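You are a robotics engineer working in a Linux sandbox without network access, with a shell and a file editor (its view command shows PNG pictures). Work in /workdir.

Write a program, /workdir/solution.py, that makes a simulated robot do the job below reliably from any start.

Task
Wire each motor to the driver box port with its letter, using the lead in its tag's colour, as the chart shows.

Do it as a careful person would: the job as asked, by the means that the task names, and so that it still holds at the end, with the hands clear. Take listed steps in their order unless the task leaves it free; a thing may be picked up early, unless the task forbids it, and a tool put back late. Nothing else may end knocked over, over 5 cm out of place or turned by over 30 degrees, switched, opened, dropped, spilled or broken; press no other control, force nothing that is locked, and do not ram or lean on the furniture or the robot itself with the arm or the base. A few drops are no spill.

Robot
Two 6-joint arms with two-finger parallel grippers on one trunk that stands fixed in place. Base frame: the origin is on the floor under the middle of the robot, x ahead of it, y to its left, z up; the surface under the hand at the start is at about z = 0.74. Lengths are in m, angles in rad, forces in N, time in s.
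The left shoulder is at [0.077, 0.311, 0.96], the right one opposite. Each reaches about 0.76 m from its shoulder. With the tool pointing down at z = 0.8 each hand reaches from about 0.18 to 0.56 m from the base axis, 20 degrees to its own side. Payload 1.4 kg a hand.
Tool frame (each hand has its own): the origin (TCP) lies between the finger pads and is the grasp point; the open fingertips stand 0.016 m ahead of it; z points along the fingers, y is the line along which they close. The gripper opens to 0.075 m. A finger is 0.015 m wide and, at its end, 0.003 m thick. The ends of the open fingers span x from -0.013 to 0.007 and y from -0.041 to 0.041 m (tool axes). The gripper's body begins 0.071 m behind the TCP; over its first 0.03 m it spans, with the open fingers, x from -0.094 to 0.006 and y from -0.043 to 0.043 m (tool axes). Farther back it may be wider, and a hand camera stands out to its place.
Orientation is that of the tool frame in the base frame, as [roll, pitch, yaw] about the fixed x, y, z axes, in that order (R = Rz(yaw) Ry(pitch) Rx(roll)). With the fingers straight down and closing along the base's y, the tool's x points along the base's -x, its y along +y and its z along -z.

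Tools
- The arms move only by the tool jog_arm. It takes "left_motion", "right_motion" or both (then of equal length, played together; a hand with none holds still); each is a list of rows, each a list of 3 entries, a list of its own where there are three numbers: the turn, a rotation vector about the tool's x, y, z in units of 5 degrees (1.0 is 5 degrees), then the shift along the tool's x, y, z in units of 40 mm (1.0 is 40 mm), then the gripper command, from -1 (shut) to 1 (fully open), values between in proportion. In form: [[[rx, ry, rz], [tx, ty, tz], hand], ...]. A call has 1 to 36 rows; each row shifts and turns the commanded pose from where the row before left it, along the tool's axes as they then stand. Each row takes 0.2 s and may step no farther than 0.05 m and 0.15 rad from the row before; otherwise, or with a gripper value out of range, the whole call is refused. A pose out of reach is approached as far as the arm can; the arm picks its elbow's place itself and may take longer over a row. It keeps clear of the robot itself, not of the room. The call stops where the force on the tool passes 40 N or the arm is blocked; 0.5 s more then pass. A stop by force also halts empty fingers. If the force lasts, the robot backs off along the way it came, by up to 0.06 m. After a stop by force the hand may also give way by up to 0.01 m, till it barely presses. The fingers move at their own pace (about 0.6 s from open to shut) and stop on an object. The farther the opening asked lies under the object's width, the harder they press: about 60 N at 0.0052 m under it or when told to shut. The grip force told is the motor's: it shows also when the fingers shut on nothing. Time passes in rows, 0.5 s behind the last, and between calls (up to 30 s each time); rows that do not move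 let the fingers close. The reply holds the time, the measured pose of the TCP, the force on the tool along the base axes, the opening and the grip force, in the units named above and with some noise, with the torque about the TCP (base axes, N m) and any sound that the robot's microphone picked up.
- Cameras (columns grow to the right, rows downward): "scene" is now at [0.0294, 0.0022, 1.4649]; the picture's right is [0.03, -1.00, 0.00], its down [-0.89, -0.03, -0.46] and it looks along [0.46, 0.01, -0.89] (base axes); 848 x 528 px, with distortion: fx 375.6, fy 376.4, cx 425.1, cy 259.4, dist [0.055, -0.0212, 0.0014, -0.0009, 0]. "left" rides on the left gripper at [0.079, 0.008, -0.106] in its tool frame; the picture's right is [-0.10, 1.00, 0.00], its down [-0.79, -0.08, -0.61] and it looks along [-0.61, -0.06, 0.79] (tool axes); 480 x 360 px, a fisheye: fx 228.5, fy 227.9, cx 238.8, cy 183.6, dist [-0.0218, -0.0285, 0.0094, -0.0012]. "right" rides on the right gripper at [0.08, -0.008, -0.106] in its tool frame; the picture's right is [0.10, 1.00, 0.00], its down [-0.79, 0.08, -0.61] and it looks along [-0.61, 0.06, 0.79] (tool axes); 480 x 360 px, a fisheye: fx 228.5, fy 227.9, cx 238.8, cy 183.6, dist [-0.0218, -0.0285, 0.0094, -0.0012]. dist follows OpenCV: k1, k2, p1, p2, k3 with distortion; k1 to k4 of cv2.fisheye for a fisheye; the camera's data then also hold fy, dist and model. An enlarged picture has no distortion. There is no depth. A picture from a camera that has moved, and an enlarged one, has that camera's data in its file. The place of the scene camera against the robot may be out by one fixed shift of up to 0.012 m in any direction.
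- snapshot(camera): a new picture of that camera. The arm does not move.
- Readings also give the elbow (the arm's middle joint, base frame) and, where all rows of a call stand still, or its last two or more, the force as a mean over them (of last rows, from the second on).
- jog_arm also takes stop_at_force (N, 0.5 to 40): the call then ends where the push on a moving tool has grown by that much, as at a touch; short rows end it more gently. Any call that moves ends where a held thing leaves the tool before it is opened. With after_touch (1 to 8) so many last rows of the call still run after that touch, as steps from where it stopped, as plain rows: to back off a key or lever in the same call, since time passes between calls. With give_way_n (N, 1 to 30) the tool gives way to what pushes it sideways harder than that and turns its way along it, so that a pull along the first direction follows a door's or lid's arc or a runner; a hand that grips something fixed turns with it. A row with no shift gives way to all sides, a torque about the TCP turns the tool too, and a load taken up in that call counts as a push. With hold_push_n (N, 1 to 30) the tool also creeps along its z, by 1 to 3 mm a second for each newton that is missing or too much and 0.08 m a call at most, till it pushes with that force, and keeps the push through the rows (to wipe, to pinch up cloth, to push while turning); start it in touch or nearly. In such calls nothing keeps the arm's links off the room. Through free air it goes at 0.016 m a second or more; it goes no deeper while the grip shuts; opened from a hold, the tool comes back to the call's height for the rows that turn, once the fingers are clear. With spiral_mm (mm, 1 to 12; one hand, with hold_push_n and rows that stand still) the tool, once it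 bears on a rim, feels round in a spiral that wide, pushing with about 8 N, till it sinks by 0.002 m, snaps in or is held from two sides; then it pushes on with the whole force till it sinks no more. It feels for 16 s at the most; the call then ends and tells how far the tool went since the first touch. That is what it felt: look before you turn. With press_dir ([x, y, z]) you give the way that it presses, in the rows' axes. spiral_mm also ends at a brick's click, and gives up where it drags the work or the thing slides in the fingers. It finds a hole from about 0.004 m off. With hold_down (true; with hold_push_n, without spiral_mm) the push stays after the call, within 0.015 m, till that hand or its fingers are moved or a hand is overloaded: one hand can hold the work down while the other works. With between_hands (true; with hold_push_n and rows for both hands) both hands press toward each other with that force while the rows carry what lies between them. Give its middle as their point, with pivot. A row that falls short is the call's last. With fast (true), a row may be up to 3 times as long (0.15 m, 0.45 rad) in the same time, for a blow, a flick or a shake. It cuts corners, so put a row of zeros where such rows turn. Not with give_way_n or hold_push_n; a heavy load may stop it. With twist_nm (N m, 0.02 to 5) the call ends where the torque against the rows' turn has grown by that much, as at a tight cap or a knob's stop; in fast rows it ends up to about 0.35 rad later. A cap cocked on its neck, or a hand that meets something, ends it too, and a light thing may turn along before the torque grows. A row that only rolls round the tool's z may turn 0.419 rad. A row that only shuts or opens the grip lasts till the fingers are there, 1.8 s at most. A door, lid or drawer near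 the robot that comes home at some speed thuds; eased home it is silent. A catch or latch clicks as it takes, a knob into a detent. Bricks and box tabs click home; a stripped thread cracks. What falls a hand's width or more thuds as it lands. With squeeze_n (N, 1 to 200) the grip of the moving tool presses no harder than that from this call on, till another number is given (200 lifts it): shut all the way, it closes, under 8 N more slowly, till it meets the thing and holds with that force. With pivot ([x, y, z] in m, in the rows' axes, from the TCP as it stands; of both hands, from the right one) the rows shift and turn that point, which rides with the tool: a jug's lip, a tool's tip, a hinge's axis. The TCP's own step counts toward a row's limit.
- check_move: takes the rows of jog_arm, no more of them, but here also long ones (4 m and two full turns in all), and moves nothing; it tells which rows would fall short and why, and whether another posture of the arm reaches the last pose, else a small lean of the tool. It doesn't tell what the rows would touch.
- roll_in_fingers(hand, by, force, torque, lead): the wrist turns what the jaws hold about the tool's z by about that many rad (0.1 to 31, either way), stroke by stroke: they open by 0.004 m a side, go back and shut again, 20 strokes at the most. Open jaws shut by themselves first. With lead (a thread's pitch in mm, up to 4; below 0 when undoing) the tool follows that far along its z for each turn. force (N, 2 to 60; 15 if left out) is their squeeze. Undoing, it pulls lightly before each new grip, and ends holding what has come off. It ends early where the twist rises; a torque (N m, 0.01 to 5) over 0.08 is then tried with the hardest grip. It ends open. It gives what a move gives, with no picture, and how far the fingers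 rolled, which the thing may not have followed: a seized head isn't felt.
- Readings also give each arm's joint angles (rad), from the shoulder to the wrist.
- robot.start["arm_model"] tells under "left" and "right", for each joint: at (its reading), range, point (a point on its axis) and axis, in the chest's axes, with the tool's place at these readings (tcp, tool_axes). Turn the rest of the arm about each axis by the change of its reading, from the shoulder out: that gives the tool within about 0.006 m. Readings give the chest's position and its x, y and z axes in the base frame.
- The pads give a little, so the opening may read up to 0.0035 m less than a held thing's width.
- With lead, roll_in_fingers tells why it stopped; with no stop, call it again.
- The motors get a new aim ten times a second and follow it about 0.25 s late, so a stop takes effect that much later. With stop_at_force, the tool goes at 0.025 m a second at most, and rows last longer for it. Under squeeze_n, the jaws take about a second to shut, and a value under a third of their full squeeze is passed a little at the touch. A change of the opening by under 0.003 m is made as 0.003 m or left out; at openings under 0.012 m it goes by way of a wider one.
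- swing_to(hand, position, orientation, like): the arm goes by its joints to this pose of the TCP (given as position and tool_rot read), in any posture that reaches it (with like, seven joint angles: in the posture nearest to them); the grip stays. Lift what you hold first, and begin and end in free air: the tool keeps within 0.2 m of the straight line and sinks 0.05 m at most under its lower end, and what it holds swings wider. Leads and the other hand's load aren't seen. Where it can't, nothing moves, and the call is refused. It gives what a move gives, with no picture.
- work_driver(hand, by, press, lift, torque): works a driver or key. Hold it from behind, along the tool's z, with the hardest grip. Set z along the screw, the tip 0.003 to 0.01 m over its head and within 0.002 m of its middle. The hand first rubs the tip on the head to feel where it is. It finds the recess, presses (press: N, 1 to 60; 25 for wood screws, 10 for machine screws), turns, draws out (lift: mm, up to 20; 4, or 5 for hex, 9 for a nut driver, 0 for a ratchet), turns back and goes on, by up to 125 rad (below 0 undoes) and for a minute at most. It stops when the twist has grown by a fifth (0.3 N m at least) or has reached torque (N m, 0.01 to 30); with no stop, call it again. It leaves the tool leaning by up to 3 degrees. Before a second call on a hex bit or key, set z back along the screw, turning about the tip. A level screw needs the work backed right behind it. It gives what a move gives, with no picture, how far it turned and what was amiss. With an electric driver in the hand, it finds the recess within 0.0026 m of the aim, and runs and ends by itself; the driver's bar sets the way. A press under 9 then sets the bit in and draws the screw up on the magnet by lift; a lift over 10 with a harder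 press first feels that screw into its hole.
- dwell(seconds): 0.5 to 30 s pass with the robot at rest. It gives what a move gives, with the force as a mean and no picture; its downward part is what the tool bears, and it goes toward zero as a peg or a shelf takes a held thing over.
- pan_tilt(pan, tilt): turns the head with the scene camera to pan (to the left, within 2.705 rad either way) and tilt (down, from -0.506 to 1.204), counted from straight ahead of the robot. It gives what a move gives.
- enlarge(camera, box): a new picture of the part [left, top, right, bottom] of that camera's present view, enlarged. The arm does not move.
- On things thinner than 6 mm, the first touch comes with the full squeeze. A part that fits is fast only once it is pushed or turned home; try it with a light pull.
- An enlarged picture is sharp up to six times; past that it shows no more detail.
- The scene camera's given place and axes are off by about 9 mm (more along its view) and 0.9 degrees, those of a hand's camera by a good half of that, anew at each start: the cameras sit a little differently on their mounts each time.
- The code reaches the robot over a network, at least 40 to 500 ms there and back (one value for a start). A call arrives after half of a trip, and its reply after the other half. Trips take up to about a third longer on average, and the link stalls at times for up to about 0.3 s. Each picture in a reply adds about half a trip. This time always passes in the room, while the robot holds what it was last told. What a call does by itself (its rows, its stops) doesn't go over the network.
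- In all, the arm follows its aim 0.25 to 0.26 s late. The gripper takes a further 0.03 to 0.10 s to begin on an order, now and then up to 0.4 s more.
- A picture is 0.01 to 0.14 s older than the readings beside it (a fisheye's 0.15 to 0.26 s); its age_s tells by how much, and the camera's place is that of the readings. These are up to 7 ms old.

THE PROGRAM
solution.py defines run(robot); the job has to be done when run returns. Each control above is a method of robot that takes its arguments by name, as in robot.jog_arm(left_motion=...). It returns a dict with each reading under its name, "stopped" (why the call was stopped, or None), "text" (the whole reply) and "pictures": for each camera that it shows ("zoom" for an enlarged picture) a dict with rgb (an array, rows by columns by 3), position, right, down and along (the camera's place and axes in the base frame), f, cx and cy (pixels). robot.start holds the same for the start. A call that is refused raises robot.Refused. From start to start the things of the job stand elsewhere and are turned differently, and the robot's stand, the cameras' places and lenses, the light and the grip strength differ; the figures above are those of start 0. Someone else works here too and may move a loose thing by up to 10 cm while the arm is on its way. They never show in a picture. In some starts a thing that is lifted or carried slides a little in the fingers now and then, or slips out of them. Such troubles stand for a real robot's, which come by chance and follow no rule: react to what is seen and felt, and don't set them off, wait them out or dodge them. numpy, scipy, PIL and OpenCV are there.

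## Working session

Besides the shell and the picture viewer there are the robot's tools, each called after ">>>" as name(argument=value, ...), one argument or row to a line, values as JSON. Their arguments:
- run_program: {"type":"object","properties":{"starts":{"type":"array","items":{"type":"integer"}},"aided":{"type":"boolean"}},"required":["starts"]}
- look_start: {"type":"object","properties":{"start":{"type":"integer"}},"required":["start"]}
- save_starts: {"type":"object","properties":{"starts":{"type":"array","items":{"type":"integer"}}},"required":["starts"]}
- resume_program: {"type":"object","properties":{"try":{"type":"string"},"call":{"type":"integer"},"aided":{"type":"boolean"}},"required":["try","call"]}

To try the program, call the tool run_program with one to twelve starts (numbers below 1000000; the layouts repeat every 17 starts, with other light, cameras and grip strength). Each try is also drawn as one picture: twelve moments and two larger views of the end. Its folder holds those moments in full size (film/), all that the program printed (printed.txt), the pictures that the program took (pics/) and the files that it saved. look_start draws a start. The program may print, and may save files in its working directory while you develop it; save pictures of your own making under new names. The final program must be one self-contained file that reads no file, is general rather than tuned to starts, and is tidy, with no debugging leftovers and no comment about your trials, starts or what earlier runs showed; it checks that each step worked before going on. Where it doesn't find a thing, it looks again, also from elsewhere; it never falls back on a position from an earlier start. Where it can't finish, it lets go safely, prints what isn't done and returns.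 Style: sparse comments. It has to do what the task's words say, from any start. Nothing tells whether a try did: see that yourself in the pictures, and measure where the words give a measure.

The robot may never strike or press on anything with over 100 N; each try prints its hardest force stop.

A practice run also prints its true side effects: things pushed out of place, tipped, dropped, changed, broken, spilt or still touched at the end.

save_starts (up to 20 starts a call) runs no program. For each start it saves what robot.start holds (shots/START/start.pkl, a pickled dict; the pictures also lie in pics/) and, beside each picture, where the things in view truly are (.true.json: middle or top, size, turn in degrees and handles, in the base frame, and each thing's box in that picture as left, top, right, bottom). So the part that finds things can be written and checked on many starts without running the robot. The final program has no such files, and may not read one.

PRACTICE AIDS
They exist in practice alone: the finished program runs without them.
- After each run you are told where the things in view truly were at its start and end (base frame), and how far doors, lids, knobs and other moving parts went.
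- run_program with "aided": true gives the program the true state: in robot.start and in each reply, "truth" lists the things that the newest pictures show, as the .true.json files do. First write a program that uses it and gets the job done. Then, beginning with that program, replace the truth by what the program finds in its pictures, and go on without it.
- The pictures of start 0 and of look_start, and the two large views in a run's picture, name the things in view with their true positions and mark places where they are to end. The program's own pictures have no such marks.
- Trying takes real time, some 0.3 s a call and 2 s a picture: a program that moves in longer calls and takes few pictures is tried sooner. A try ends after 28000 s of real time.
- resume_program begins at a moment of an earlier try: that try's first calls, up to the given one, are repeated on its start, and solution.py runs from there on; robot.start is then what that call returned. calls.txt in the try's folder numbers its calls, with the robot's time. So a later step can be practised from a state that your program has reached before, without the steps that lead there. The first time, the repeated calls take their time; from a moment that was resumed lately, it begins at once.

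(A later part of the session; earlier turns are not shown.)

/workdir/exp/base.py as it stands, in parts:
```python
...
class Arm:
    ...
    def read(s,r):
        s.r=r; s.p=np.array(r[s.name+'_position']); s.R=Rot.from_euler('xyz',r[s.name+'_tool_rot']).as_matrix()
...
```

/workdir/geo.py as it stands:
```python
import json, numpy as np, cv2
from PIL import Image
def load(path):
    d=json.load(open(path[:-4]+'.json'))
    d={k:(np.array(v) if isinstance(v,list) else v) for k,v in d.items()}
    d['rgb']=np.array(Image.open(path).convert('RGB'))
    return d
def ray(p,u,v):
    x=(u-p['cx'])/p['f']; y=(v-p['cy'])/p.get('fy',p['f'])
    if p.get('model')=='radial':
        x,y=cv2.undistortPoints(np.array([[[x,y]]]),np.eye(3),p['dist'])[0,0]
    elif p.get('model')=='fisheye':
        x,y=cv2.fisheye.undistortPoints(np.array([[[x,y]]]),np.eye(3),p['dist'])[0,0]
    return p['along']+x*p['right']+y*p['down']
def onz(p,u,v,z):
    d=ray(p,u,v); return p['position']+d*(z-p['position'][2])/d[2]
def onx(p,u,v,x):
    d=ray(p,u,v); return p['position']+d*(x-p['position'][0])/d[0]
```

View /workdir/tmp/a.png

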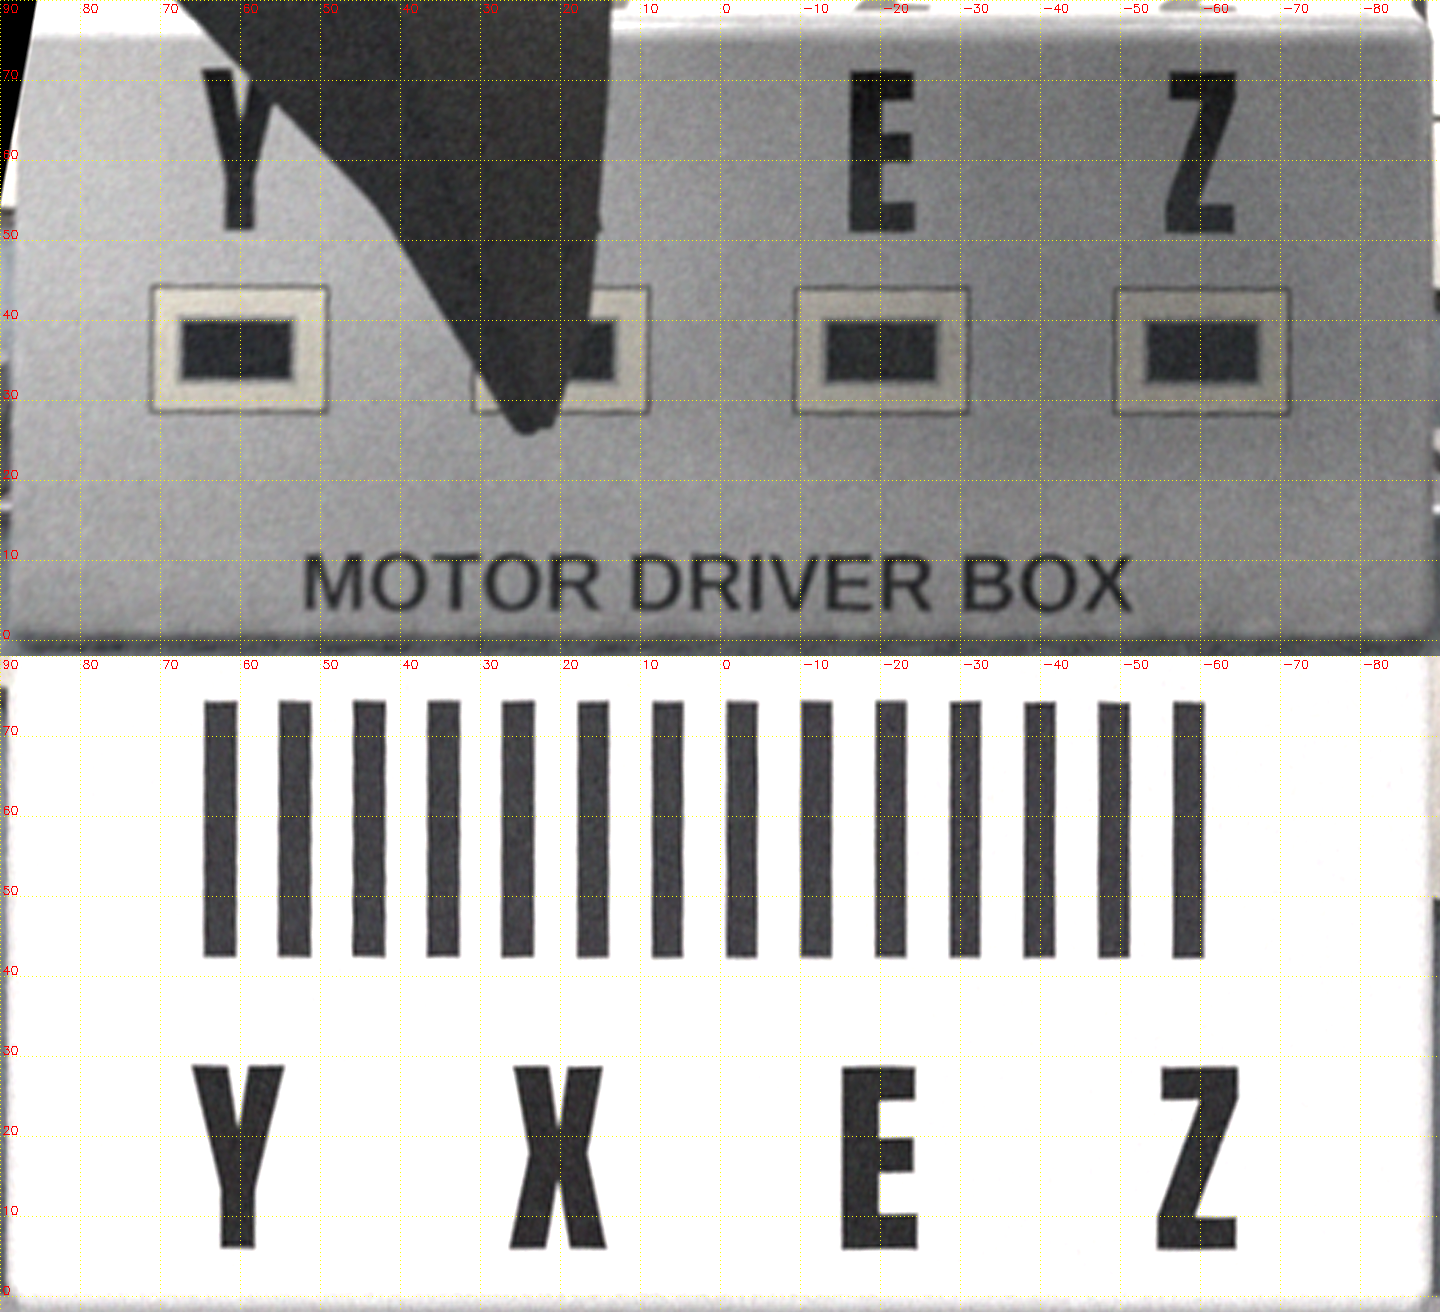

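```bash
cd /workdir; cat > src/a_geom.py <<'EOF'
MM = 0.001
UP = np.array([0.0, 0.0, 1.0])


def pose(rot=None, at=(0, 0, 0)):
    out = np.eye(4)
    out[:3, :3] = np.eye(3) if rot is None else rot
    out[:3, 3] = at
    return out


def inverse(frame):
    return pose(frame[:3, :3].T, -frame[:3, :3].T @ frame[:3, 3])


def apply(frame, points):
    return np.asarray(points, float) @ frame[:3, :3].T + frame[:3, 3]


def turn(vector):
    return Rotation.from_rotvec(vector).as_matrix()


def turn_of(rot):
    return Rotation.from_matrix(rot).as_rotvec()


def flat(x, y, z, yaw):
    return pose(turn([0, 0, yaw]), (x, y, z))


def heading(frame):
    return float(np.arctan2(frame[1, 0], frame[0, 0]))


def wrap(angle):
    return (angle + np.pi) % (2 * np.pi) - np.pi


def norm(vectors):
    return np.linalg.norm(vectors, axis=-1)


def unit(vectors):
    vectors = np.asarray(vectors, float)
    return vectors / np.maximum(norm(vectors), 1e-12)[..., None]


def grid(*axes):
    return np.stack(np.meshgrid(*axes, indexing="ij"), -1).reshape(-1, len(axes))


def camera_pose(picture):
    axes = np.array([picture["right"], picture["down"], picture["along"]], float).T
    return pose(Rotation.from_matrix(axes).as_matrix(), picture["position"])


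class View:
    """A picture together with its camera's pose in some frame."""

    def __init__(self, picture, camera=None):
        self.rgb = np.asarray(picture["rgb"], np.float32)
        self.camera = camera_pose(picture) if camera is None else camera
        self.focal = np.array([picture["f"], picture.get("fy", picture["f"])], float)
        self.centre = np.array([picture["cx"], picture["cy"]], float) - PIXEL_ORIGIN
        self.model = picture.get("model")
        self.dist = np.array(picture.get("dist", np.zeros(5)), float)
        self.size = np.array(self.rgb.shape[1::-1])
        self.blocked = np.zeros(self.rgb.shape[:2], np.float32)
        self.layers = {}

    @property
    def eye(self):
        return self.camera[:3, 3]

    def project(self, points):
        local = (np.asarray(points, float) - self.eye) @ self.camera[:3, :3]
        k = self.dist
        if self.model == "fisheye":
            radius = np.maximum(norm(local[..., :2]), 1e-9)
            angle = np.minimum(np.arctan2(radius, local[..., 2]), 1.7)
            a2 = angle * angle
            bent = angle * (1 + a2 * (k[0] + a2 * (k[1] + a2 * (k[2] + a2 * k[3]))))
            return local[..., :2] * (bent / radius)[..., None] * self.focal + self.centre
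        xy = local[..., :2] / np.maximum(local[..., 2:], 1e-4)
        if self.model == "radial":
            x, y = xy[..., 0], xy[..., 1]
            r2 = np.minimum(x * x + y * y, 3.0)
            gain = 1 + r2 * (k[0] + r2 * (k[1] + r2 * k[4]))
            xy = np.stack([x * gain + 2 * k[2] * x * y + k[3] * (r2 + 2 * x * x),
                           y * gain + 2 * k[3] * x * y + k[2] * (r2 + 2 * y * y)], -1)
        return xy * self.focal + self.centre

    def rays(self, pixels):
        xy = ((np.asarray(pixels, float) - self.centre) / self.focal).reshape(-1, 1, 2)
        if self.model == "fisheye":
            xy = cv2.fisheye.undistortPoints(xy, np.eye(3), self.dist)
        elif self.model == "radial":
            xy = cv2.undistortPoints(xy, np.eye(3), self.dist)
        return unit(np.c_[xy[:, 0], np.ones(len(xy))] @ self.camera[:3, :3].T)

    def sees(self, pixels, margin=3):
        inside = np.all((pixels >= margin) & (pixels <= self.size - 1 - margin), -1)
        if self.model == "fisheye":
            inside &= norm((pixels - self.centre) / self.focal) < 0.98
        return inside & (sample(self.blocked, pixels) < 0.01)

    def layer(self, name):
        """'white' is high on pale things only; a colour's name gives that colour's strength."""
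        if name not in self.layers:
            if name == "grey":
                self.layers[name] = self.rgb.mean(2)
            elif name == "white":
                self.layers[name] = cv2.GaussianBlur(self.rgb, (0, 0), 0.5).min(2)
            else:
                self.layers[name] = colour_strength(self.rgb, name)
        return self.layers[name]


def sample(image, pixels):
    pixels = np.clip(np.asarray(pixels, np.float32), -1e4, 1e4)
    listed = pixels.reshape(-1, 2)
    count = len(listed)
    padded = np.pad(listed, ((0, 512 - count % 512), (0, 0))).reshape(-1, 512, 2)
    values = cv2.remap(image, padded, None, cv2.INTER_LINEAR, borderMode=cv2.BORDER_REPLICATE)
    return values.reshape((-1,) + image.shape[2:])[:count].reshape(pixels.shape[:-1] + image.shape[2:])


def colour_strength(rgb, colour):
    red, green, blue = np.moveaxis(rgb, -1, 0)
    if colour == "red":
        return red - np.maximum(green, blue) - np.maximum(green - blue, 0)
    if colour == "yellow":
        return np.minimum(red, 1.2 * green) - blue
    if colour == "green":
        return green - np.maximum(red, blue)
    return blue - 0.5 * (red + green)
EOF
cat > src/b_edges.py <<'EOF'
class Edges:
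    """Points on a model's edges, each with its tangent and the direction of its darker side."""

    def __init__(self, rows):
        self.rows = np.asarray(rows, float).reshape(-1, 4, 3)
        self.points, self.along, self.dark, self.facing = np.moveaxis(self.rows, 1, 0)

    @staticmethod
    def join(parts):
        return Edges(np.concatenate([part.rows for part in parts]))

    def pick(self, chosen):
        return Edges(self.rows[chosen])


def line_edges(start, end, dark, facing=(0, 0, 0), pitch=2 * MM, trim=0.8 * MM):
    start, end = np.asarray(start, float), np.asarray(end, float)
    length = norm(end - start) - 2 * trim
    count = max(1, int(round(length / pitch))) if length > 0 else 0
    along = unit(end - start)
    return Edges([[start + along * (trim + length * (i + 0.5) / count), along, dark, facing] for i in range(count)])


def polygon_edges(corners, facing, dark_inside=True, **spacing):
    corners, facing = np.asarray(corners, float), np.asarray(facing, float)
    following = np.roll(corners, -1, 0)
    side = np.sign(np.cross(corners, following).sum(0) @ facing) * (1 if dark_inside else -1)
    return Edges.join([line_edges(a, b, side * np.cross(facing, unit(b - a)), facing, **spacing)
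                       for a, b in zip(corners, following)])


def ring_edges(centre, axis, radius, count):
    """A circle that is darker outside."""
    first = unit(np.cross(axis, (0.3, 1, 0.2)))
    outward = Rotation.from_rotvec(np.outer(np.arange(count) * 2 * np.pi / count, axis)).apply(first)
    return Edges([[centre + radius * out, np.cross(axis, out), out, axis] for out in outward])


def outline_edges(low, high, rounding, eye, dark_inside=False, **spacing):
    """The silhouette of a rounded box as seen from eye."""
    bounds = np.array([np.add(low, rounding), np.subtract(high, rounding)])
    parts = []
    for axis in range(3):
        a, b = (axis + 1) % 3, (axis + 2) % 3
        for i, j in ((0, 0), (0, 1), (1, 0), (1, 1)):
            start, corner = bounds[0].copy(), np.zeros(3)
            start[[a, b]] = bounds[i, a], bounds[j, b]
            corner[[a, b]] = 2 * i - 1, 2 * j - 1
            shown = corner * (eye - start) > rounding
            if shown[a] == shown[b]:
                continue
            end = start.copy()
            end[axis] = bounds[1, axis]
            out = unit(np.cross(end - start, eye - start))
            out *= np.sign(out @ corner)
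            parts.append(line_edges(start + rounding * out, end + rounding * out, -out if dark_inside else out, **spacing))
    return Edges.join(parts) if parts else Edges([])


def hidden_by(boxes, points, eye, slack=0.7 * MM):
    """Which points lie behind one of the boxes (low, high) as seen from eye."""
    boxes = np.asarray(boxes)
    rays = (eye - points)[:, None]
    rays = np.where(np.abs(rays) < 1e-9, 1e-9, rays)
    near = (boxes[:, 0] + slack - points[:, None]) / rays
    far = (boxes[:, 1] - slack - points[:, None]) / rays
    enter, leave = np.minimum(near, far).max(2), np.maximum(near, far).min(2)
    return np.any((enter < leave) & (leave > 0) & (enter < 1), 1)


class Trace:
    """A model's edges as they fall into one view."""

    def __init__(self, view, frame, edges, layer):
        rot = frame[:3, :3]
        points = apply(frame, edges.points)
        pixels = view.project(points)
        slope = np.stack([view.project(points + 1e-5 * axis) - pixels for axis in rot.T], -1) / 1e-5
        scale = np.linalg.norm(slope, axis=(1, 2)) / np.sqrt(2)
        along = np.einsum("nij,nj->ni", slope, edges.along)
        across = unit(along[:, ::-1] * (1, -1))
        darkward = np.einsum("ni,nij,nj->n", across, slope, edges.dark) / np.maximum(scale, 1e-9)
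        across *= np.sign(darkward)[:, None]
        frontal = np.einsum("ni,ni->n", edges.facing @ rot.T, unit(view.eye - points))
        keep = view.sees(pixels) & (np.abs(darkward) > 0.28) & (norm(along) > 0.25 * scale)
        keep &= (frontal > 0.2) | ~edges.facing.any(1)
        self.view, self.image, self.kept = view, view.layer(layer), keep
        self.points, self.pixels, self.scale = edges.points[keep], pixels[keep], scale[keep]
        self.along, self.across = along[keep], across[keep]
        shift = np.einsum("ni,nij->nj", self.across, slope[keep])
        self.jacobian = np.c_[shift, np.cross(self.points, shift)]

    def search(self, coarseness):
        """For each point: how far off the picture's edge lies, its contrast, and the step (pixels)."""
        step = np.maximum(0.2 * MM * self.scale, 0.4) * coarseness
        offsets = np.arange(-13, 14)
        run = unit(self.along) * np.maximum(0.4 * MM * norm(self.along), 0.6)[:, None]
        spots = (self.pixels[:, None, None] + (step[:, None] * offsets)[:, :, None, None] * self.across[:, None, None]
                 + np.arange(-2, 3)[:, None] * run[:, None, None])
        profile = sample(self.image, spots).mean(2)
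        fall = -gaussian_filter1d(profile, 1.6, axis=1, order=1, mode="nearest") * 4.0
        peaks = (fall[:, 1:-1] >= fall[:, :-2]) & (fall[:, 1:-1] > fall[:, 2:])
        favour = np.exp(-0.5 * (offsets[1:-1] / 5.5) ** 2) * (np.abs(offsets[1:-1]) <= 10)
        best = np.argmax(np.sqrt(np.maximum(fall[:, 1:-1], 0)) * peaks * favour, 1) + 1
        rows = np.arange(len(best))
        before, top, after = fall[rows, best - 1], fall[rows, best], fall[rows, best + 1]
        fraction = np.clip(0.5 * (after - before) / np.maximum(2 * top - before - after, 1e-6), -0.5, 0.5)
        return (offsets[best] + fraction) * step, np.where(best > 2, np.maximum(top, 0), 0), step


class Fit:
    def __init__(self, frame, share, support, spread):
        self.frame, self.share, self.support, self.spread = frame, share, support, spread


def fit_model(views, model, frame, leeway, stages=(3, 2, 1.4, 1, 1), contrast=14.0):
    """Refines a model's pose on its edges.

    model(eye) lists (edges, layer); leeway is the doubt about frame, along and about its own axes.
    """
    prior = np.diag(np.asarray(leeway, float) ** -2.0)
    first, share, support, normal = frame, 0.0, 0, prior
    for coarseness in stages:
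        parts = model(apply(inverse(frame), views[0].eye))
        traces = [Trace(view, frame, edges, layer) for view in views for edges, layer in parts if len(edges.rows)]
        traces = [trace for trace in traces if len(trace.points)]
        if not traces:
            return Fit(frame, 0.0, 0, np.linalg.inv(prior))
        offset, strength, step = np.concatenate([trace.search(coarseness) for trace in traces], 1)
        jacobian = np.concatenate([trace.jacobian for trace in traces]) / step[:, None]
        offset = offset / step
        trust = np.clip(strength / contrast - 0.3, 0, 1)
        gone = inverse(first) @ frame
        gone = np.r_[gone[:3, 3], turn_of(gone[:3, :3])]
        change = np.zeros(6)
        for width in (8, 5, 3.5, 2.5, 2.5):
            miss = offset - jacobian @ change
            weight = trust * np.maximum(1 - (miss / width) ** 2, 0) ** 2
            normal = jacobian.T @ (jacobian * weight[:, None]) + prior
            change = np.linalg.solve(normal, jacobian.T @ (weight * offset) - prior @ gone)
        frame = frame @ pose(turn(change[3:]), change[:3])
        agreed = (np.abs(offset - jacobian @ change) < 1.5) & (trust > 0.2)
        share, support = float(agreed.mean()), int(agreed.sum())
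    return Fit(frame, share, support, np.linalg.inv(normal))


def slide_model(view, parts, frame, reach):
    """Turns the model about the camera to where its edges meet the most contrast."""
    votes, scale = 0.0, None
    for edges, layer in parts:
        trace = Trace(view, frame, edges, layer)
        if not len(trace.points):
            continue
        if scale is None:
            scale, middle = float(np.median(trace.scale)), trace.pixels.mean(0)
            stride = max(1.0, 0.6 * MM * scale)
            span = np.arange(-round(reach * scale / stride), round(reach * scale / stride) + 1) * stride
            shifts = grid(span, span)
        smooth = cv2.GaussianBlur(trace.image, (0, 0), stride)
        slope = np.dstack([cv2.Sobel(smooth, cv2.CV_32F, 1, 0), cv2.Sobel(smooth, cv2.CV_32F, 0, 1)]) * stride / 3
        slope *= (view.blocked < 0.01)[..., None]
        thin = slice(None, None, 1 + len(trace.points) // 250)
        fall = -np.einsum("snk,nk->sn", sample(slope, trace.pixels[thin] + shifts[:, None]), trace.across[thin])
        votes = votes + np.tanh(fall / 15).sum(1)
    if scale is None:
        return frame
    before, after = view.rays([middle, middle + shifts[np.argmax(votes)]])
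    return pose(at=view.eye) @ pose(turn(np.cross(before, after))) @ pose(at=-view.eye) @ frame
EOF
cat > src/0_head.py <<'EOF'
"""Wires each motor to the driver box port with its letter, using the lead in its tag's colour."""
import itertools

import cv2
import numpy as np
from scipy.ndimage import gaussian_filter1d
from scipy.spatial.transform import Rotation

PIXEL_ORIGIN = 0.5
EOF
cat > exp/rigfit.py <<'EOF'
import sys; sys.path.insert(0,'/workdir')
import geo, pickle, glob
for f in ('0_head','a_geom','b_edges'): exec(open(f'/workdir/src/{f}.py').read())
if len(sys.argv)>1: PIXEL_ORIGIN=float(sys.argv[1])
from PIL import Image
np.set_printoptions(precision=2,suppress=True,linewidth=200)
GL={'Y':[(-48,182),(-13,182),(-2,119),(9,182),(45,182),(15,59),(15,0),(-19,0),(-19,59)],
'X':[(-46,182),(-11,182),(-1,119),(8,182),(43,182),(27,97),(47,0),(11,0),(-1,69),(-14,0),(-50,0),(-31,97)],
'E':[(-38,182),(36,182),(36,149),(-1,149),(-1,111),(35,111),(35,77),(-1,77),(-1,35),(38,35),(38,0),(-38,0)],
'Z':[(-38,182),(39,182),(39,152),(-5,32),(37,32),(37,0),(-42,0),(-42,32),(-1,149),(-38,149)]}
par=dict(hw=88.4,H=77.4,D=92,pz=36.2,hh=7.0,hv=3.9,m1=149.5,m2=231.6,mx=-0.6,mz=36.3,kw=14.6,k0=24.8,k1=49.7,kd=12.4,pw=37.4,px=-0.4,pt=3.9,sy=28.4,sx=9.0,sx2=53.3,sr=3.6,sz=4.2,tw=12.7,t0=0.9,t1=12.2,pd=61.5,
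 l0=51,lh=20,lw=20,lu=0,tl0=6,tlh=22.7,tlu=0,v0=42.5,v1=74.3,vy=62.5,vp=9.3,vw=2,kr=0.8,br=2,gw=12.5,gx=11.5,g0=4.5)
def model(p,eye):
    p=type('P',(),{k:v*MM for k,v in p.items()})
    F=(-1,0,0); E=[]; big=dict(pitch=1e9)
    def rect(x,y,z,a,b): return [(x,y-a,z-b),(x,y+a,z-b),(x,y+a,z+b),(x,y-a,z+b)]
    for y,l in zip((0.06,0.02,-0.02,-0.06),'YXEZ'):
        E.append(polygon_edges(rect(0,y,p.pz,p.hh,p.hv),F,pitch=2.01*MM))
        g=np.array(GL[l])/182
        E.append(polygon_edges([(0,y-u*p.lw-p.lu,p.l0+v*p.lh) for u,v in g],F))
        E.append(polygon_edges([(p.tl0+v*p.tlh,y-u*p.tlh-p.tlu,p.H) for u,v in g],UP))
    for i in range(14):
        y=p.vy-i*p.vp
        E.append(polygon_edges([(p.v0,y-p.vw,p.H),(p.v1,y-p.vw,p.H),(p.v1,y+p.vw,p.H),(p.v0,y+p.vw,p.H)],UP,pitch=7*MM))
    boxes=[[(0,-p.hw,0),(p.D,p.hw,p.H)]]
    o=outline_edges((0,-p.hw,0),(p.D,p.hw,p.H),2*MM,eye,pitch=6*MM); E.append(o)
    for y in (p.m2,p.m1,-p.m1,-p.m2):
        E.append(polygon_edges(rect(p.mx,y,p.mz,p.hh,p.hv),F,pitch=2.01*MM))
        E.append(outline_edges((p.mx,y-p.kw,p.k0),(p.kd,y+p.kw,p.k1),0.8*MM,eye,pitch=3*MM))
        E.append(polygon_edges([(p.t0,y-p.tw,p.k1),(p.t1,y-p.tw,p.k1),(p.t1,y+p.tw,p.k1),(p.t0,y+p.tw,p.k1)],UP,pitch=3*MM))
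        E.append(outline_edges((p.px,y-p.pw,0),(p.pd,y+p.pw,p.pt),0.5*MM,eye,True,pitch=5*MM))
        for sx in (p.sx,p.sx2):
            for s in (-1,1): E.append(ring_edges(np.array([sx,y+s*p.sy,p.sz]),UP,p.sr,8))
        for s in (-1,1): E.append(line_edges((p.gx,y+s*p.gw,0.005),(p.gx,y+s*p.gw,0.011),(0,-s,0),F))
        E.append(line_edges((p.gx,y-0.012,p.g0),(p.gx,y+0.012,p.g0),UP,F))
        boxes+=[[(p.mx,y-p.kw,p.k0),(p.kd,y+p.kw,p.k1)],[(0.012,y-0.021,0),(0.054,y+0.021,0.058)]]
    return E,boxes
poses=pickle.load(open('tmp/poses.pkl','rb'))
d='runs/005_start7/pics/'
groups={'A':['020','021','022'],'B':['028','029','030'],'C':['036','037','038'],'D':['044','045'],'E':['051','052'],'S':['009','010','011','012','013','014']}
V={g:[View(geo.load(d+n+'_zoom.png')) for n in ns] for g,ns in groups.items()}
T={g:pose(*poses[g]) for g in groups}
for g in 'ABCDE':
    for v in V[g]:
        m=(cv2.GaussianBlur(v.rgb.max(2),(0,0),2)<52).astype('u1'); m=cv2.morphologyEx(m,cv2.MORPH_OPEN,np.ones((61,61),'u1')); v.blocked=cv2.dilate(m,np.ones((25,25),'u1')).astype('f4')
names=list(par); G=list(groups)
for it in range(8):
    rows=[];rhs=[];wts=[]
    for k,g in enumerate(G):
        eye=apply(inverse(T[g]),V[g][0].eye)
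        E,boxes=model(par,eye); e=Edges.join(E)
        dP=[]
        for n in names:
            q=dict(par); q[n]+=1e-5; dP.append((Edges.join(model(q,eye)[0]).points-e.points)/1e-5)
        dP=np.stack(dP,-1)
        vis=~hidden_by(boxes,e.points,eye,1.2*MM); e=e.pick(vis); dP=dP[vis]
        for v in V[g]:
            t=Trace(v,T[g],e,'white'); off,st,step=t.search(1.3 if it<3 else 1)
            J=np.zeros((len(off),36+len(names))); J[:,6*k:6*k+6]=t.jacobian; J[:,36:]=np.einsum('ni,nij->nj',t.jacobian[:,:3],dP[t.kept])
            rows.append(J/step[:,None]); rhs.append(off/step); wts.append(np.clip(st/14-0.3,0,1))
            v.last=(t,off,st,step)
    J=np.vstack(rows); r=np.concatenate(rhs); w0=np.concatenate(wts); x=np.zeros(J.shape[1])
    for wd in (6,4,2.5,2):
        w=w0*np.maximum(1-((r-J@x)/wd)**2,0)**2
        N=J.T@(J*w[:,None])+np.eye(len(x))*np.r_[np.ones(36)*1e-3,np.ones(len(names))*2]; x=np.linalg.solve(N,J.T@(w*r))
    for k,g in enumerate(G): T[g]=T[g]@pose(turn(x[6*k+3:6*k+6]),x[6*k:6*k+3])
    for n,dx in zip(names,x[36:]): par[n]+=dx
    print(it,np.sqrt((w*(r-J@x)**2).sum()/w.sum()),w.sum(),w0.sum(),len(w))
print({n:round(float(v),2) for n,v in par.items()})
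ims=[]
for g,i in (('A',2),('B',0),('B',1),('C',0),('C',2),('D',0),('S',1),('S',2)):
    v=V[g][i]; t,off,st,step=v.last; im=cv2.resize(np.clip(v.rgb*1.4,0,255).astype('u1'),None,fx=1,fy=1)
    for p,o,s,k in zip(t.pixels,off,st,step): cv2.circle(im,tuple(np.round(p*16).astype(int)),24,(0,255,0) if abs(o/k)<1.5 and s>7 else (255,0,0),-1,cv2.LINE_AA,4)
    ims.append(im[:480,-480:] if g!='S' else im[24:504,184:664])
Image.fromarray(np.vstack([np.hstack(ims[:4]),np.hstack(ims[4:])])).save('tmp/a.png')
EOF
time python3 exp/rigfit.py
```

```text
0 0.372550032692172 3473.3316256689473 4495.9023 5618
1 0.37190987190743535 3597.851403504886 4523.0854 5456
2 0.3761613659783581 3659.9913988403496 4551.384 5454
3 0.41362316422764067 3523.7425235239507 4443.454 5456
4 0.4129844468675218 3567.44692485041 4448.708 5258
5 0.4115225454031705 3605.5630590225674 4478.372 5280
6 0.41289155632956337 3606.324327646338 4480.043 5282
7 0.41278229631788305 3601.6868572377875 4471.353 5275
{'hw': 89.38, 'H': 78.2, 'D': 83.7, 'pz': 36.66, 'hh': 6.86, 'hv': 3.8, 'm1': 149.63, 'm2': 231.76, 'mx': -0.28, 'mz': 37.08, 'kw': 14.71, 'k0': 25.01, 'k1': 50.28, 'kd': 13.65, 'pw': 37.79, 'px': -0.34, 'pt': 3.45, 'sy': 28.47, 'sx': 9.19, 'sx2': 53.44, 'sr': 3.98, 'sz': 4.76, 'tw': 12.55, 't0': 1.11, 't1': 12.39, 'pd': 62.6, 'l0': 51.81, 'lh': 20.28, 'lw': 19.86, 'lu': 0.0, 'tl0': 5.78, 'tlh': 22.81, 'tlu': -0.0, 'v0': 42.22, 'v1': 74.37, 'vy': 62.53, 'vp': 9.32, 'vw': 2.01, 'kr': 0.8, 'br': 2.0, 'gw': 13.61, 'gx': 13.25, 'g0': 5.02}
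real	0m43.742s
user	0m43.971s
sys	0m0.270s
```

View /workdir/tmp/a.png

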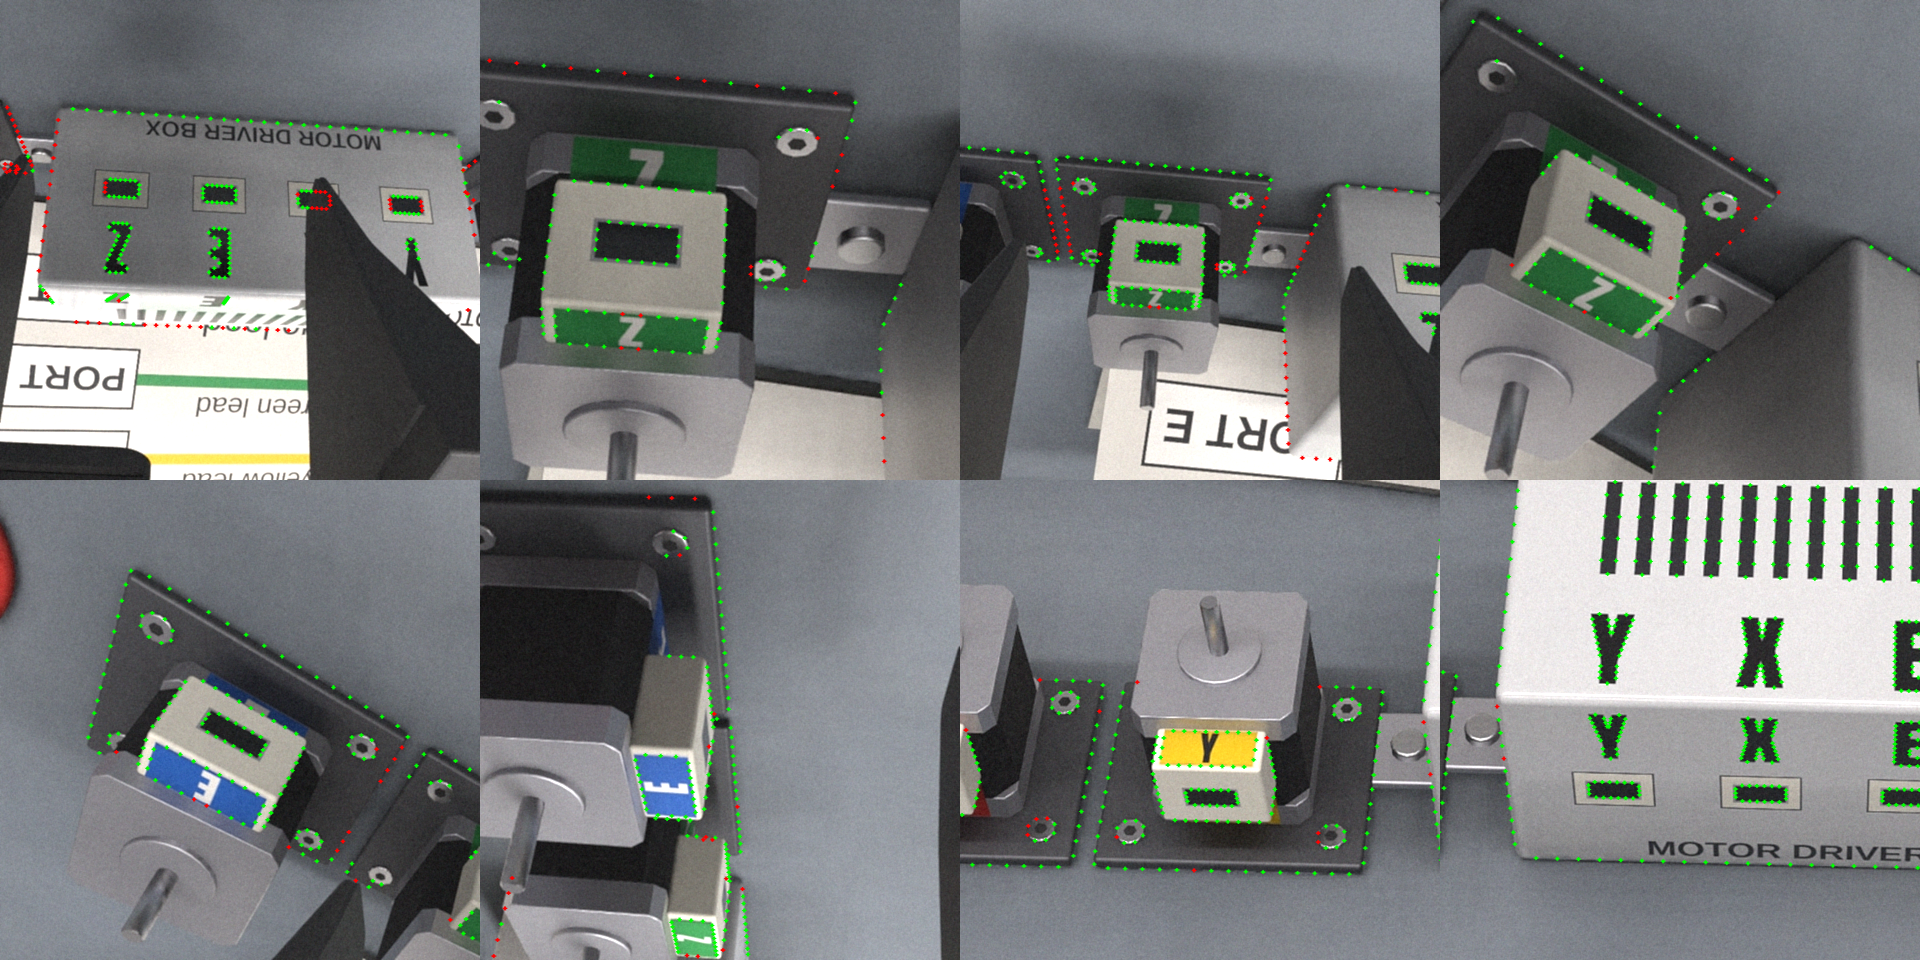

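```bash
cd /workdir; cat > exp/plugfit.py <<'EOF'
import sys; sys.path.insert(0,'/workdir')
import geo, pickle, glob
for f in ('0_head','a_geom','b_edges'): exec(open(f'/workdir/src/{f}.py').read())
if len(sys.argv)>1: PIXEL_ORIGIN=float(sys.argv[1])
from PIL import Image
np.set_printoptions(precision=4,suppress=True,linewidth=200)
par=dict(L=26,H=13,r=1,c0=4,c1=2.6,cl=8,nw=12,nh=5,nl=8,W=16)
def model(p,eye,col):
    p=type('P',(),{k:v*MM for k,v in p.items()})
    body=[(-p.L/2,-p.W/2,-p.H/2),(p.L/2,p.W/2,p.H/2)]
    o=outline_edges(*body,p.r,eye,pitch=1.51*MM,trim=0.31*MM)
    ring=ring_edges(np.array([-p.L/2,0,0]),np.array([-1.,0,0]),p.c0,24)
    ring=ring.pick(ring.dark@unit(eye*[0,1,1])>0.0); ring.dark*=-1
    side=unit(np.cross((1,0,0),eye))
    gens=[line_edges(np.array([-p.L/2,0,0])+s*side*p.c0,np.array([-p.L/2-p.cl,0,0])+s*side*p.c1,-s*side,pitch=1.51*MM) for s in (-1,1)]
    n=outline_edges((p.L/2,-p.nw/2,-p.nh/2),(p.L/2+p.nl,p.nw/2,p.nh/2),0.2*MM,eye,pitch=1.51*MM)
    return [(o,col),(ring,col),(Edges.join(gens),col),(n,'white')],body
S=[]
d='runs/005_start7/pics/'
tr=[('red',0.676,-0.314,-13),('red',0.663,-0.373,-13),('yellow',0.512,0.474,-33),('yellow',0.479,0.424,-33),('green',0.524,-0.474,31),('green',0.493,-0.423,31),('blue',0.677,0.308,-3),('blue',0.681,0.368,-3)]
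for i,(c,x,y,a) in enumerate(tr): S.append([View(geo.load(d+'%03d_zoom.png'%(i+1))),c,flat(x,y,0.7465,np.radians(a)),True])
d='runs/004_start7/pics/'
for n in ('011','014','018','021'): S.append([View(geo.load(d+n+'_zoom.png')),'green',flat(0.493,-0.423,0.7465,np.radians(31)),False])
S.append([View(geo.load(d+'024_zoom.png')),'green',flat(0.494,-0.426,0.804,np.radians(30)),False])
S.append([View(geo.load(d+'029_zoom.png')),'green',flat(0.468,-0.137,0.78,np.radians(-1)),False])
def vis(col):
    def m(eye):
        parts,body=model(par,eye,col)
        return [(e.pick(~hidden_by([body],e.points,eye,1.1*MM)),l) for e,l in parts]
    return m
for s in S:
    v,c,T,sc=s
    T=slide_model(v,vis(c)(apply(inverse(T),v.eye)),T,25*MM)
    if sc:
        Ts=pickle.load(open('tmp/poses.pkl','rb'))['S']; T[:3,3]=v.eye+(T[:3,3]-v.eye)*1.02
    f=fit_model([v],vis(c),T,[.02,.02,.02,.01,.01,.05] if sc else [.02,.02,.02,.1,.1,.1]); s[2]=f.frame
    print(c,f.frame[:3,3],np.degrees(Rotation.from_matrix(f.frame[:3,:3]).as_euler('xyz')),f.share,f.support)
names=list(par)[:-1]; n0=6*len(S)
for it in range(6):
    rows=[];rhs=[];wts=[]
    for k,(v,c,T,sc) in enumerate(S):
        eye=apply(inverse(T),v.eye); parts,body=model(par,eye,c); v.last=[]
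        for j,(e,l) in enumerate(parts):
            dP=[]
            for n in names:
                q=dict(par); q[n]+=1e-5; dP.append((model(q,eye,c)[0][j][0].points-e.points)/1e-5)
            dP=np.stack(dP,-1); ok=~hidden_by([body],e.points,eye,1.1*MM)
            if not ok.any(): continue
            t=Trace(v,T,e.pick(ok),l)
            if not len(t.points): continue
            off,st,step=t.search(1)
            J=np.zeros((len(off),n0+len(names))); J[:,6*k:6*k+6]=t.jacobian; J[:,n0:]=np.einsum('ni,nij->nj',t.jacobian[:,:3],dP[ok][t.kept])
            rows.append(J/step[:,None]); rhs.append(off/step); wts.append(np.clip(st/14-0.3,0,1)); v.last.append((t,off,st,step))
    J=np.vstack(rows); r=np.concatenate(rhs); w0=np.concatenate(wts); x=np.zeros(J.shape[1])
    reg=np.concatenate([[1,1,1,1e5,1e5,1] if s[3] else np.ones(6) for s in S]+[np.ones(len(names))*0.5])
    for wd in (6,4,2.5,2):
        w=w0*np.maximum(1-((r-J@x)/wd)**2,0)**2
        x=np.linalg.solve(J.T@(J*w[:,None])+np.diag(reg),J.T@(w*r))
    for k,s in enumerate(S): s[2]=s[2]@pose(turn(x[6*k+3:6*k+6]),x[6*k:6*k+3])
    for n,dx in zip(names,x[n0:]): par[n]+=dx
    print(it,np.sqrt((w*(r-J@x)**2).sum()/w.sum()),w.sum(),w0.sum(),len(w))
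print({n:round(float(v),2) for n,v in par.items()})
from scipy.optimize import least_squares
v=S[0][0]; uv=np.array([v.project(s[2][:3,3]) for s in S[:8]]); P=np.array([[x,y,0.7465] for c,x,y,a in tr])
rr=least_squares(lambda x:(v.project(apply(pose(turn(x[3:]),x[:3]),P))-uv).ravel(),np.zeros(6)); C=pose(turn(rr.x[3:]),rr.x[:3]); print('cam',rr.x,rr.fun.round(1))
W=inverse(C)@pose(*pickle.load(open('tmp/poses.pkl','rb'))['S']); print('rig true',W[:3,3],np.degrees(turn_of(W[:3,:3])))
ims=[]
for k in (0,2,8,9,10,11,12,13):
    v=S[k][0]; im=np.clip(v.rgb*1.4,0,255).astype('u1')
    for t,off,st,step in v.last:
        for p,o,s,k in zip(t.pixels,off,st,step): cv2.circle(im,tuple(np.round(p*16).astype(int)),20,(255,255,255) if abs(o/k)<1.5 and s>7 else (255,0,255),-1,cv2.LINE_AA,4)
    ims.append(im if im.shape[1]==480 else im[24:504,184:664])
Image.fromarray(np.vstack([np.hstack(ims[:4]),np.hstack(ims[4:])])).save('tmp/a.png')
EOF
time python3 exp/plugfit.py
```

```text
red [ 0.6728 -0.3112  0.7488] [  0.4834  -0.8035 -12.2629] 0.8865979381443299 86
red [ 0.6592 -0.3713  0.7488] [  0.3778  -0.718  -12.2252] 0.8877551020408163 87
yellow [0.5001 0.4911 0.7584] [  0.5622   0.3204 -33.3442] 0.782608695652174 72
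yellow [0.4664 0.4396 0.7591] [  0.6554   0.3845 -33.2784] 0.8 72
green [ 0.5159 -0.4728  0.7527] [ 0.1624 -0.0202 31.8679] 0.8 72
green [ 0.4831 -0.4201  0.7545] [ 0.1325  0.0069 31.7719] 0.8089887640449438 72
blue [0.6723 0.3246 0.752 ] [ 0.4133 -0.7874 -3.6082] 0.9090909090909091 90
blue [0.6752 0.3857 0.7524] [ 0.5088 -0.7606 -3.646 ] 0.9090909090909091 90
green [ 0.49   -0.4181  0.7399] [ 3.6356  0.6087 31.1044] 0.9042553191489362 85
green [ 0.4912 -0.4214  0.7403] [ 3.5688  0.6841 30.7399] 0.9247311827956989 86
green [ 0.4916 -0.422   0.7405] [ 3.5958  1.0702 30.6668] 0.8461538461538461 77
green [ 0.4942 -0.4256  0.741 ] [-2.6634  1.5279 29.3644] 0.6888888888888889 62
green [ 0.4932 -0.4252  0.7977] [-2.266   1.7198 29.561 ] 0.7222222222222222 65
green [ 0.4683 -0.1476  0.771 ] [-3.8159  0.7625 -0.8409] 0.7666666666666667 69
0 0.24229938159242229 1023.3389199421896 1117.1257 1300
1 0.22763137193103725 970.1160721544169 1054.0847 1230
2 0.2245340930153076 970.9994431743515 1054.1628 1230
3 0.22230601939383368 971.5296282643069 1054.1544 1230
4 0.22035124878324894 971.9638182106432 1054.1294 1230
5 0.21878875820326338 972.3120355856177 1054.1089 1230
{'L': 25.87, 'H': 12.86, 'r': 1.39, 'c0': 3.97, 'c1': 2.94, 'cl': 8.06, 'nw': 11.56, 'nh': 5.27, 'nl': 8.01, 'W': 16.0}
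cam [-0.0243  0.0115  0.0255  0.0056  0.0087  0.0033] [-0.6  0.6 -0.2 -0.8  0.6 -0.2 -0.   0.2 -0.2  0.8  0.9 -0.5 -0.3  1.5 -0.4 -1.6]
rig true [ 0.5345 -0.      0.7041] [-0.008  -0.2581  0.0219]
real	0m8.673s
user	0m8.953s
sys	0m0.361s
```

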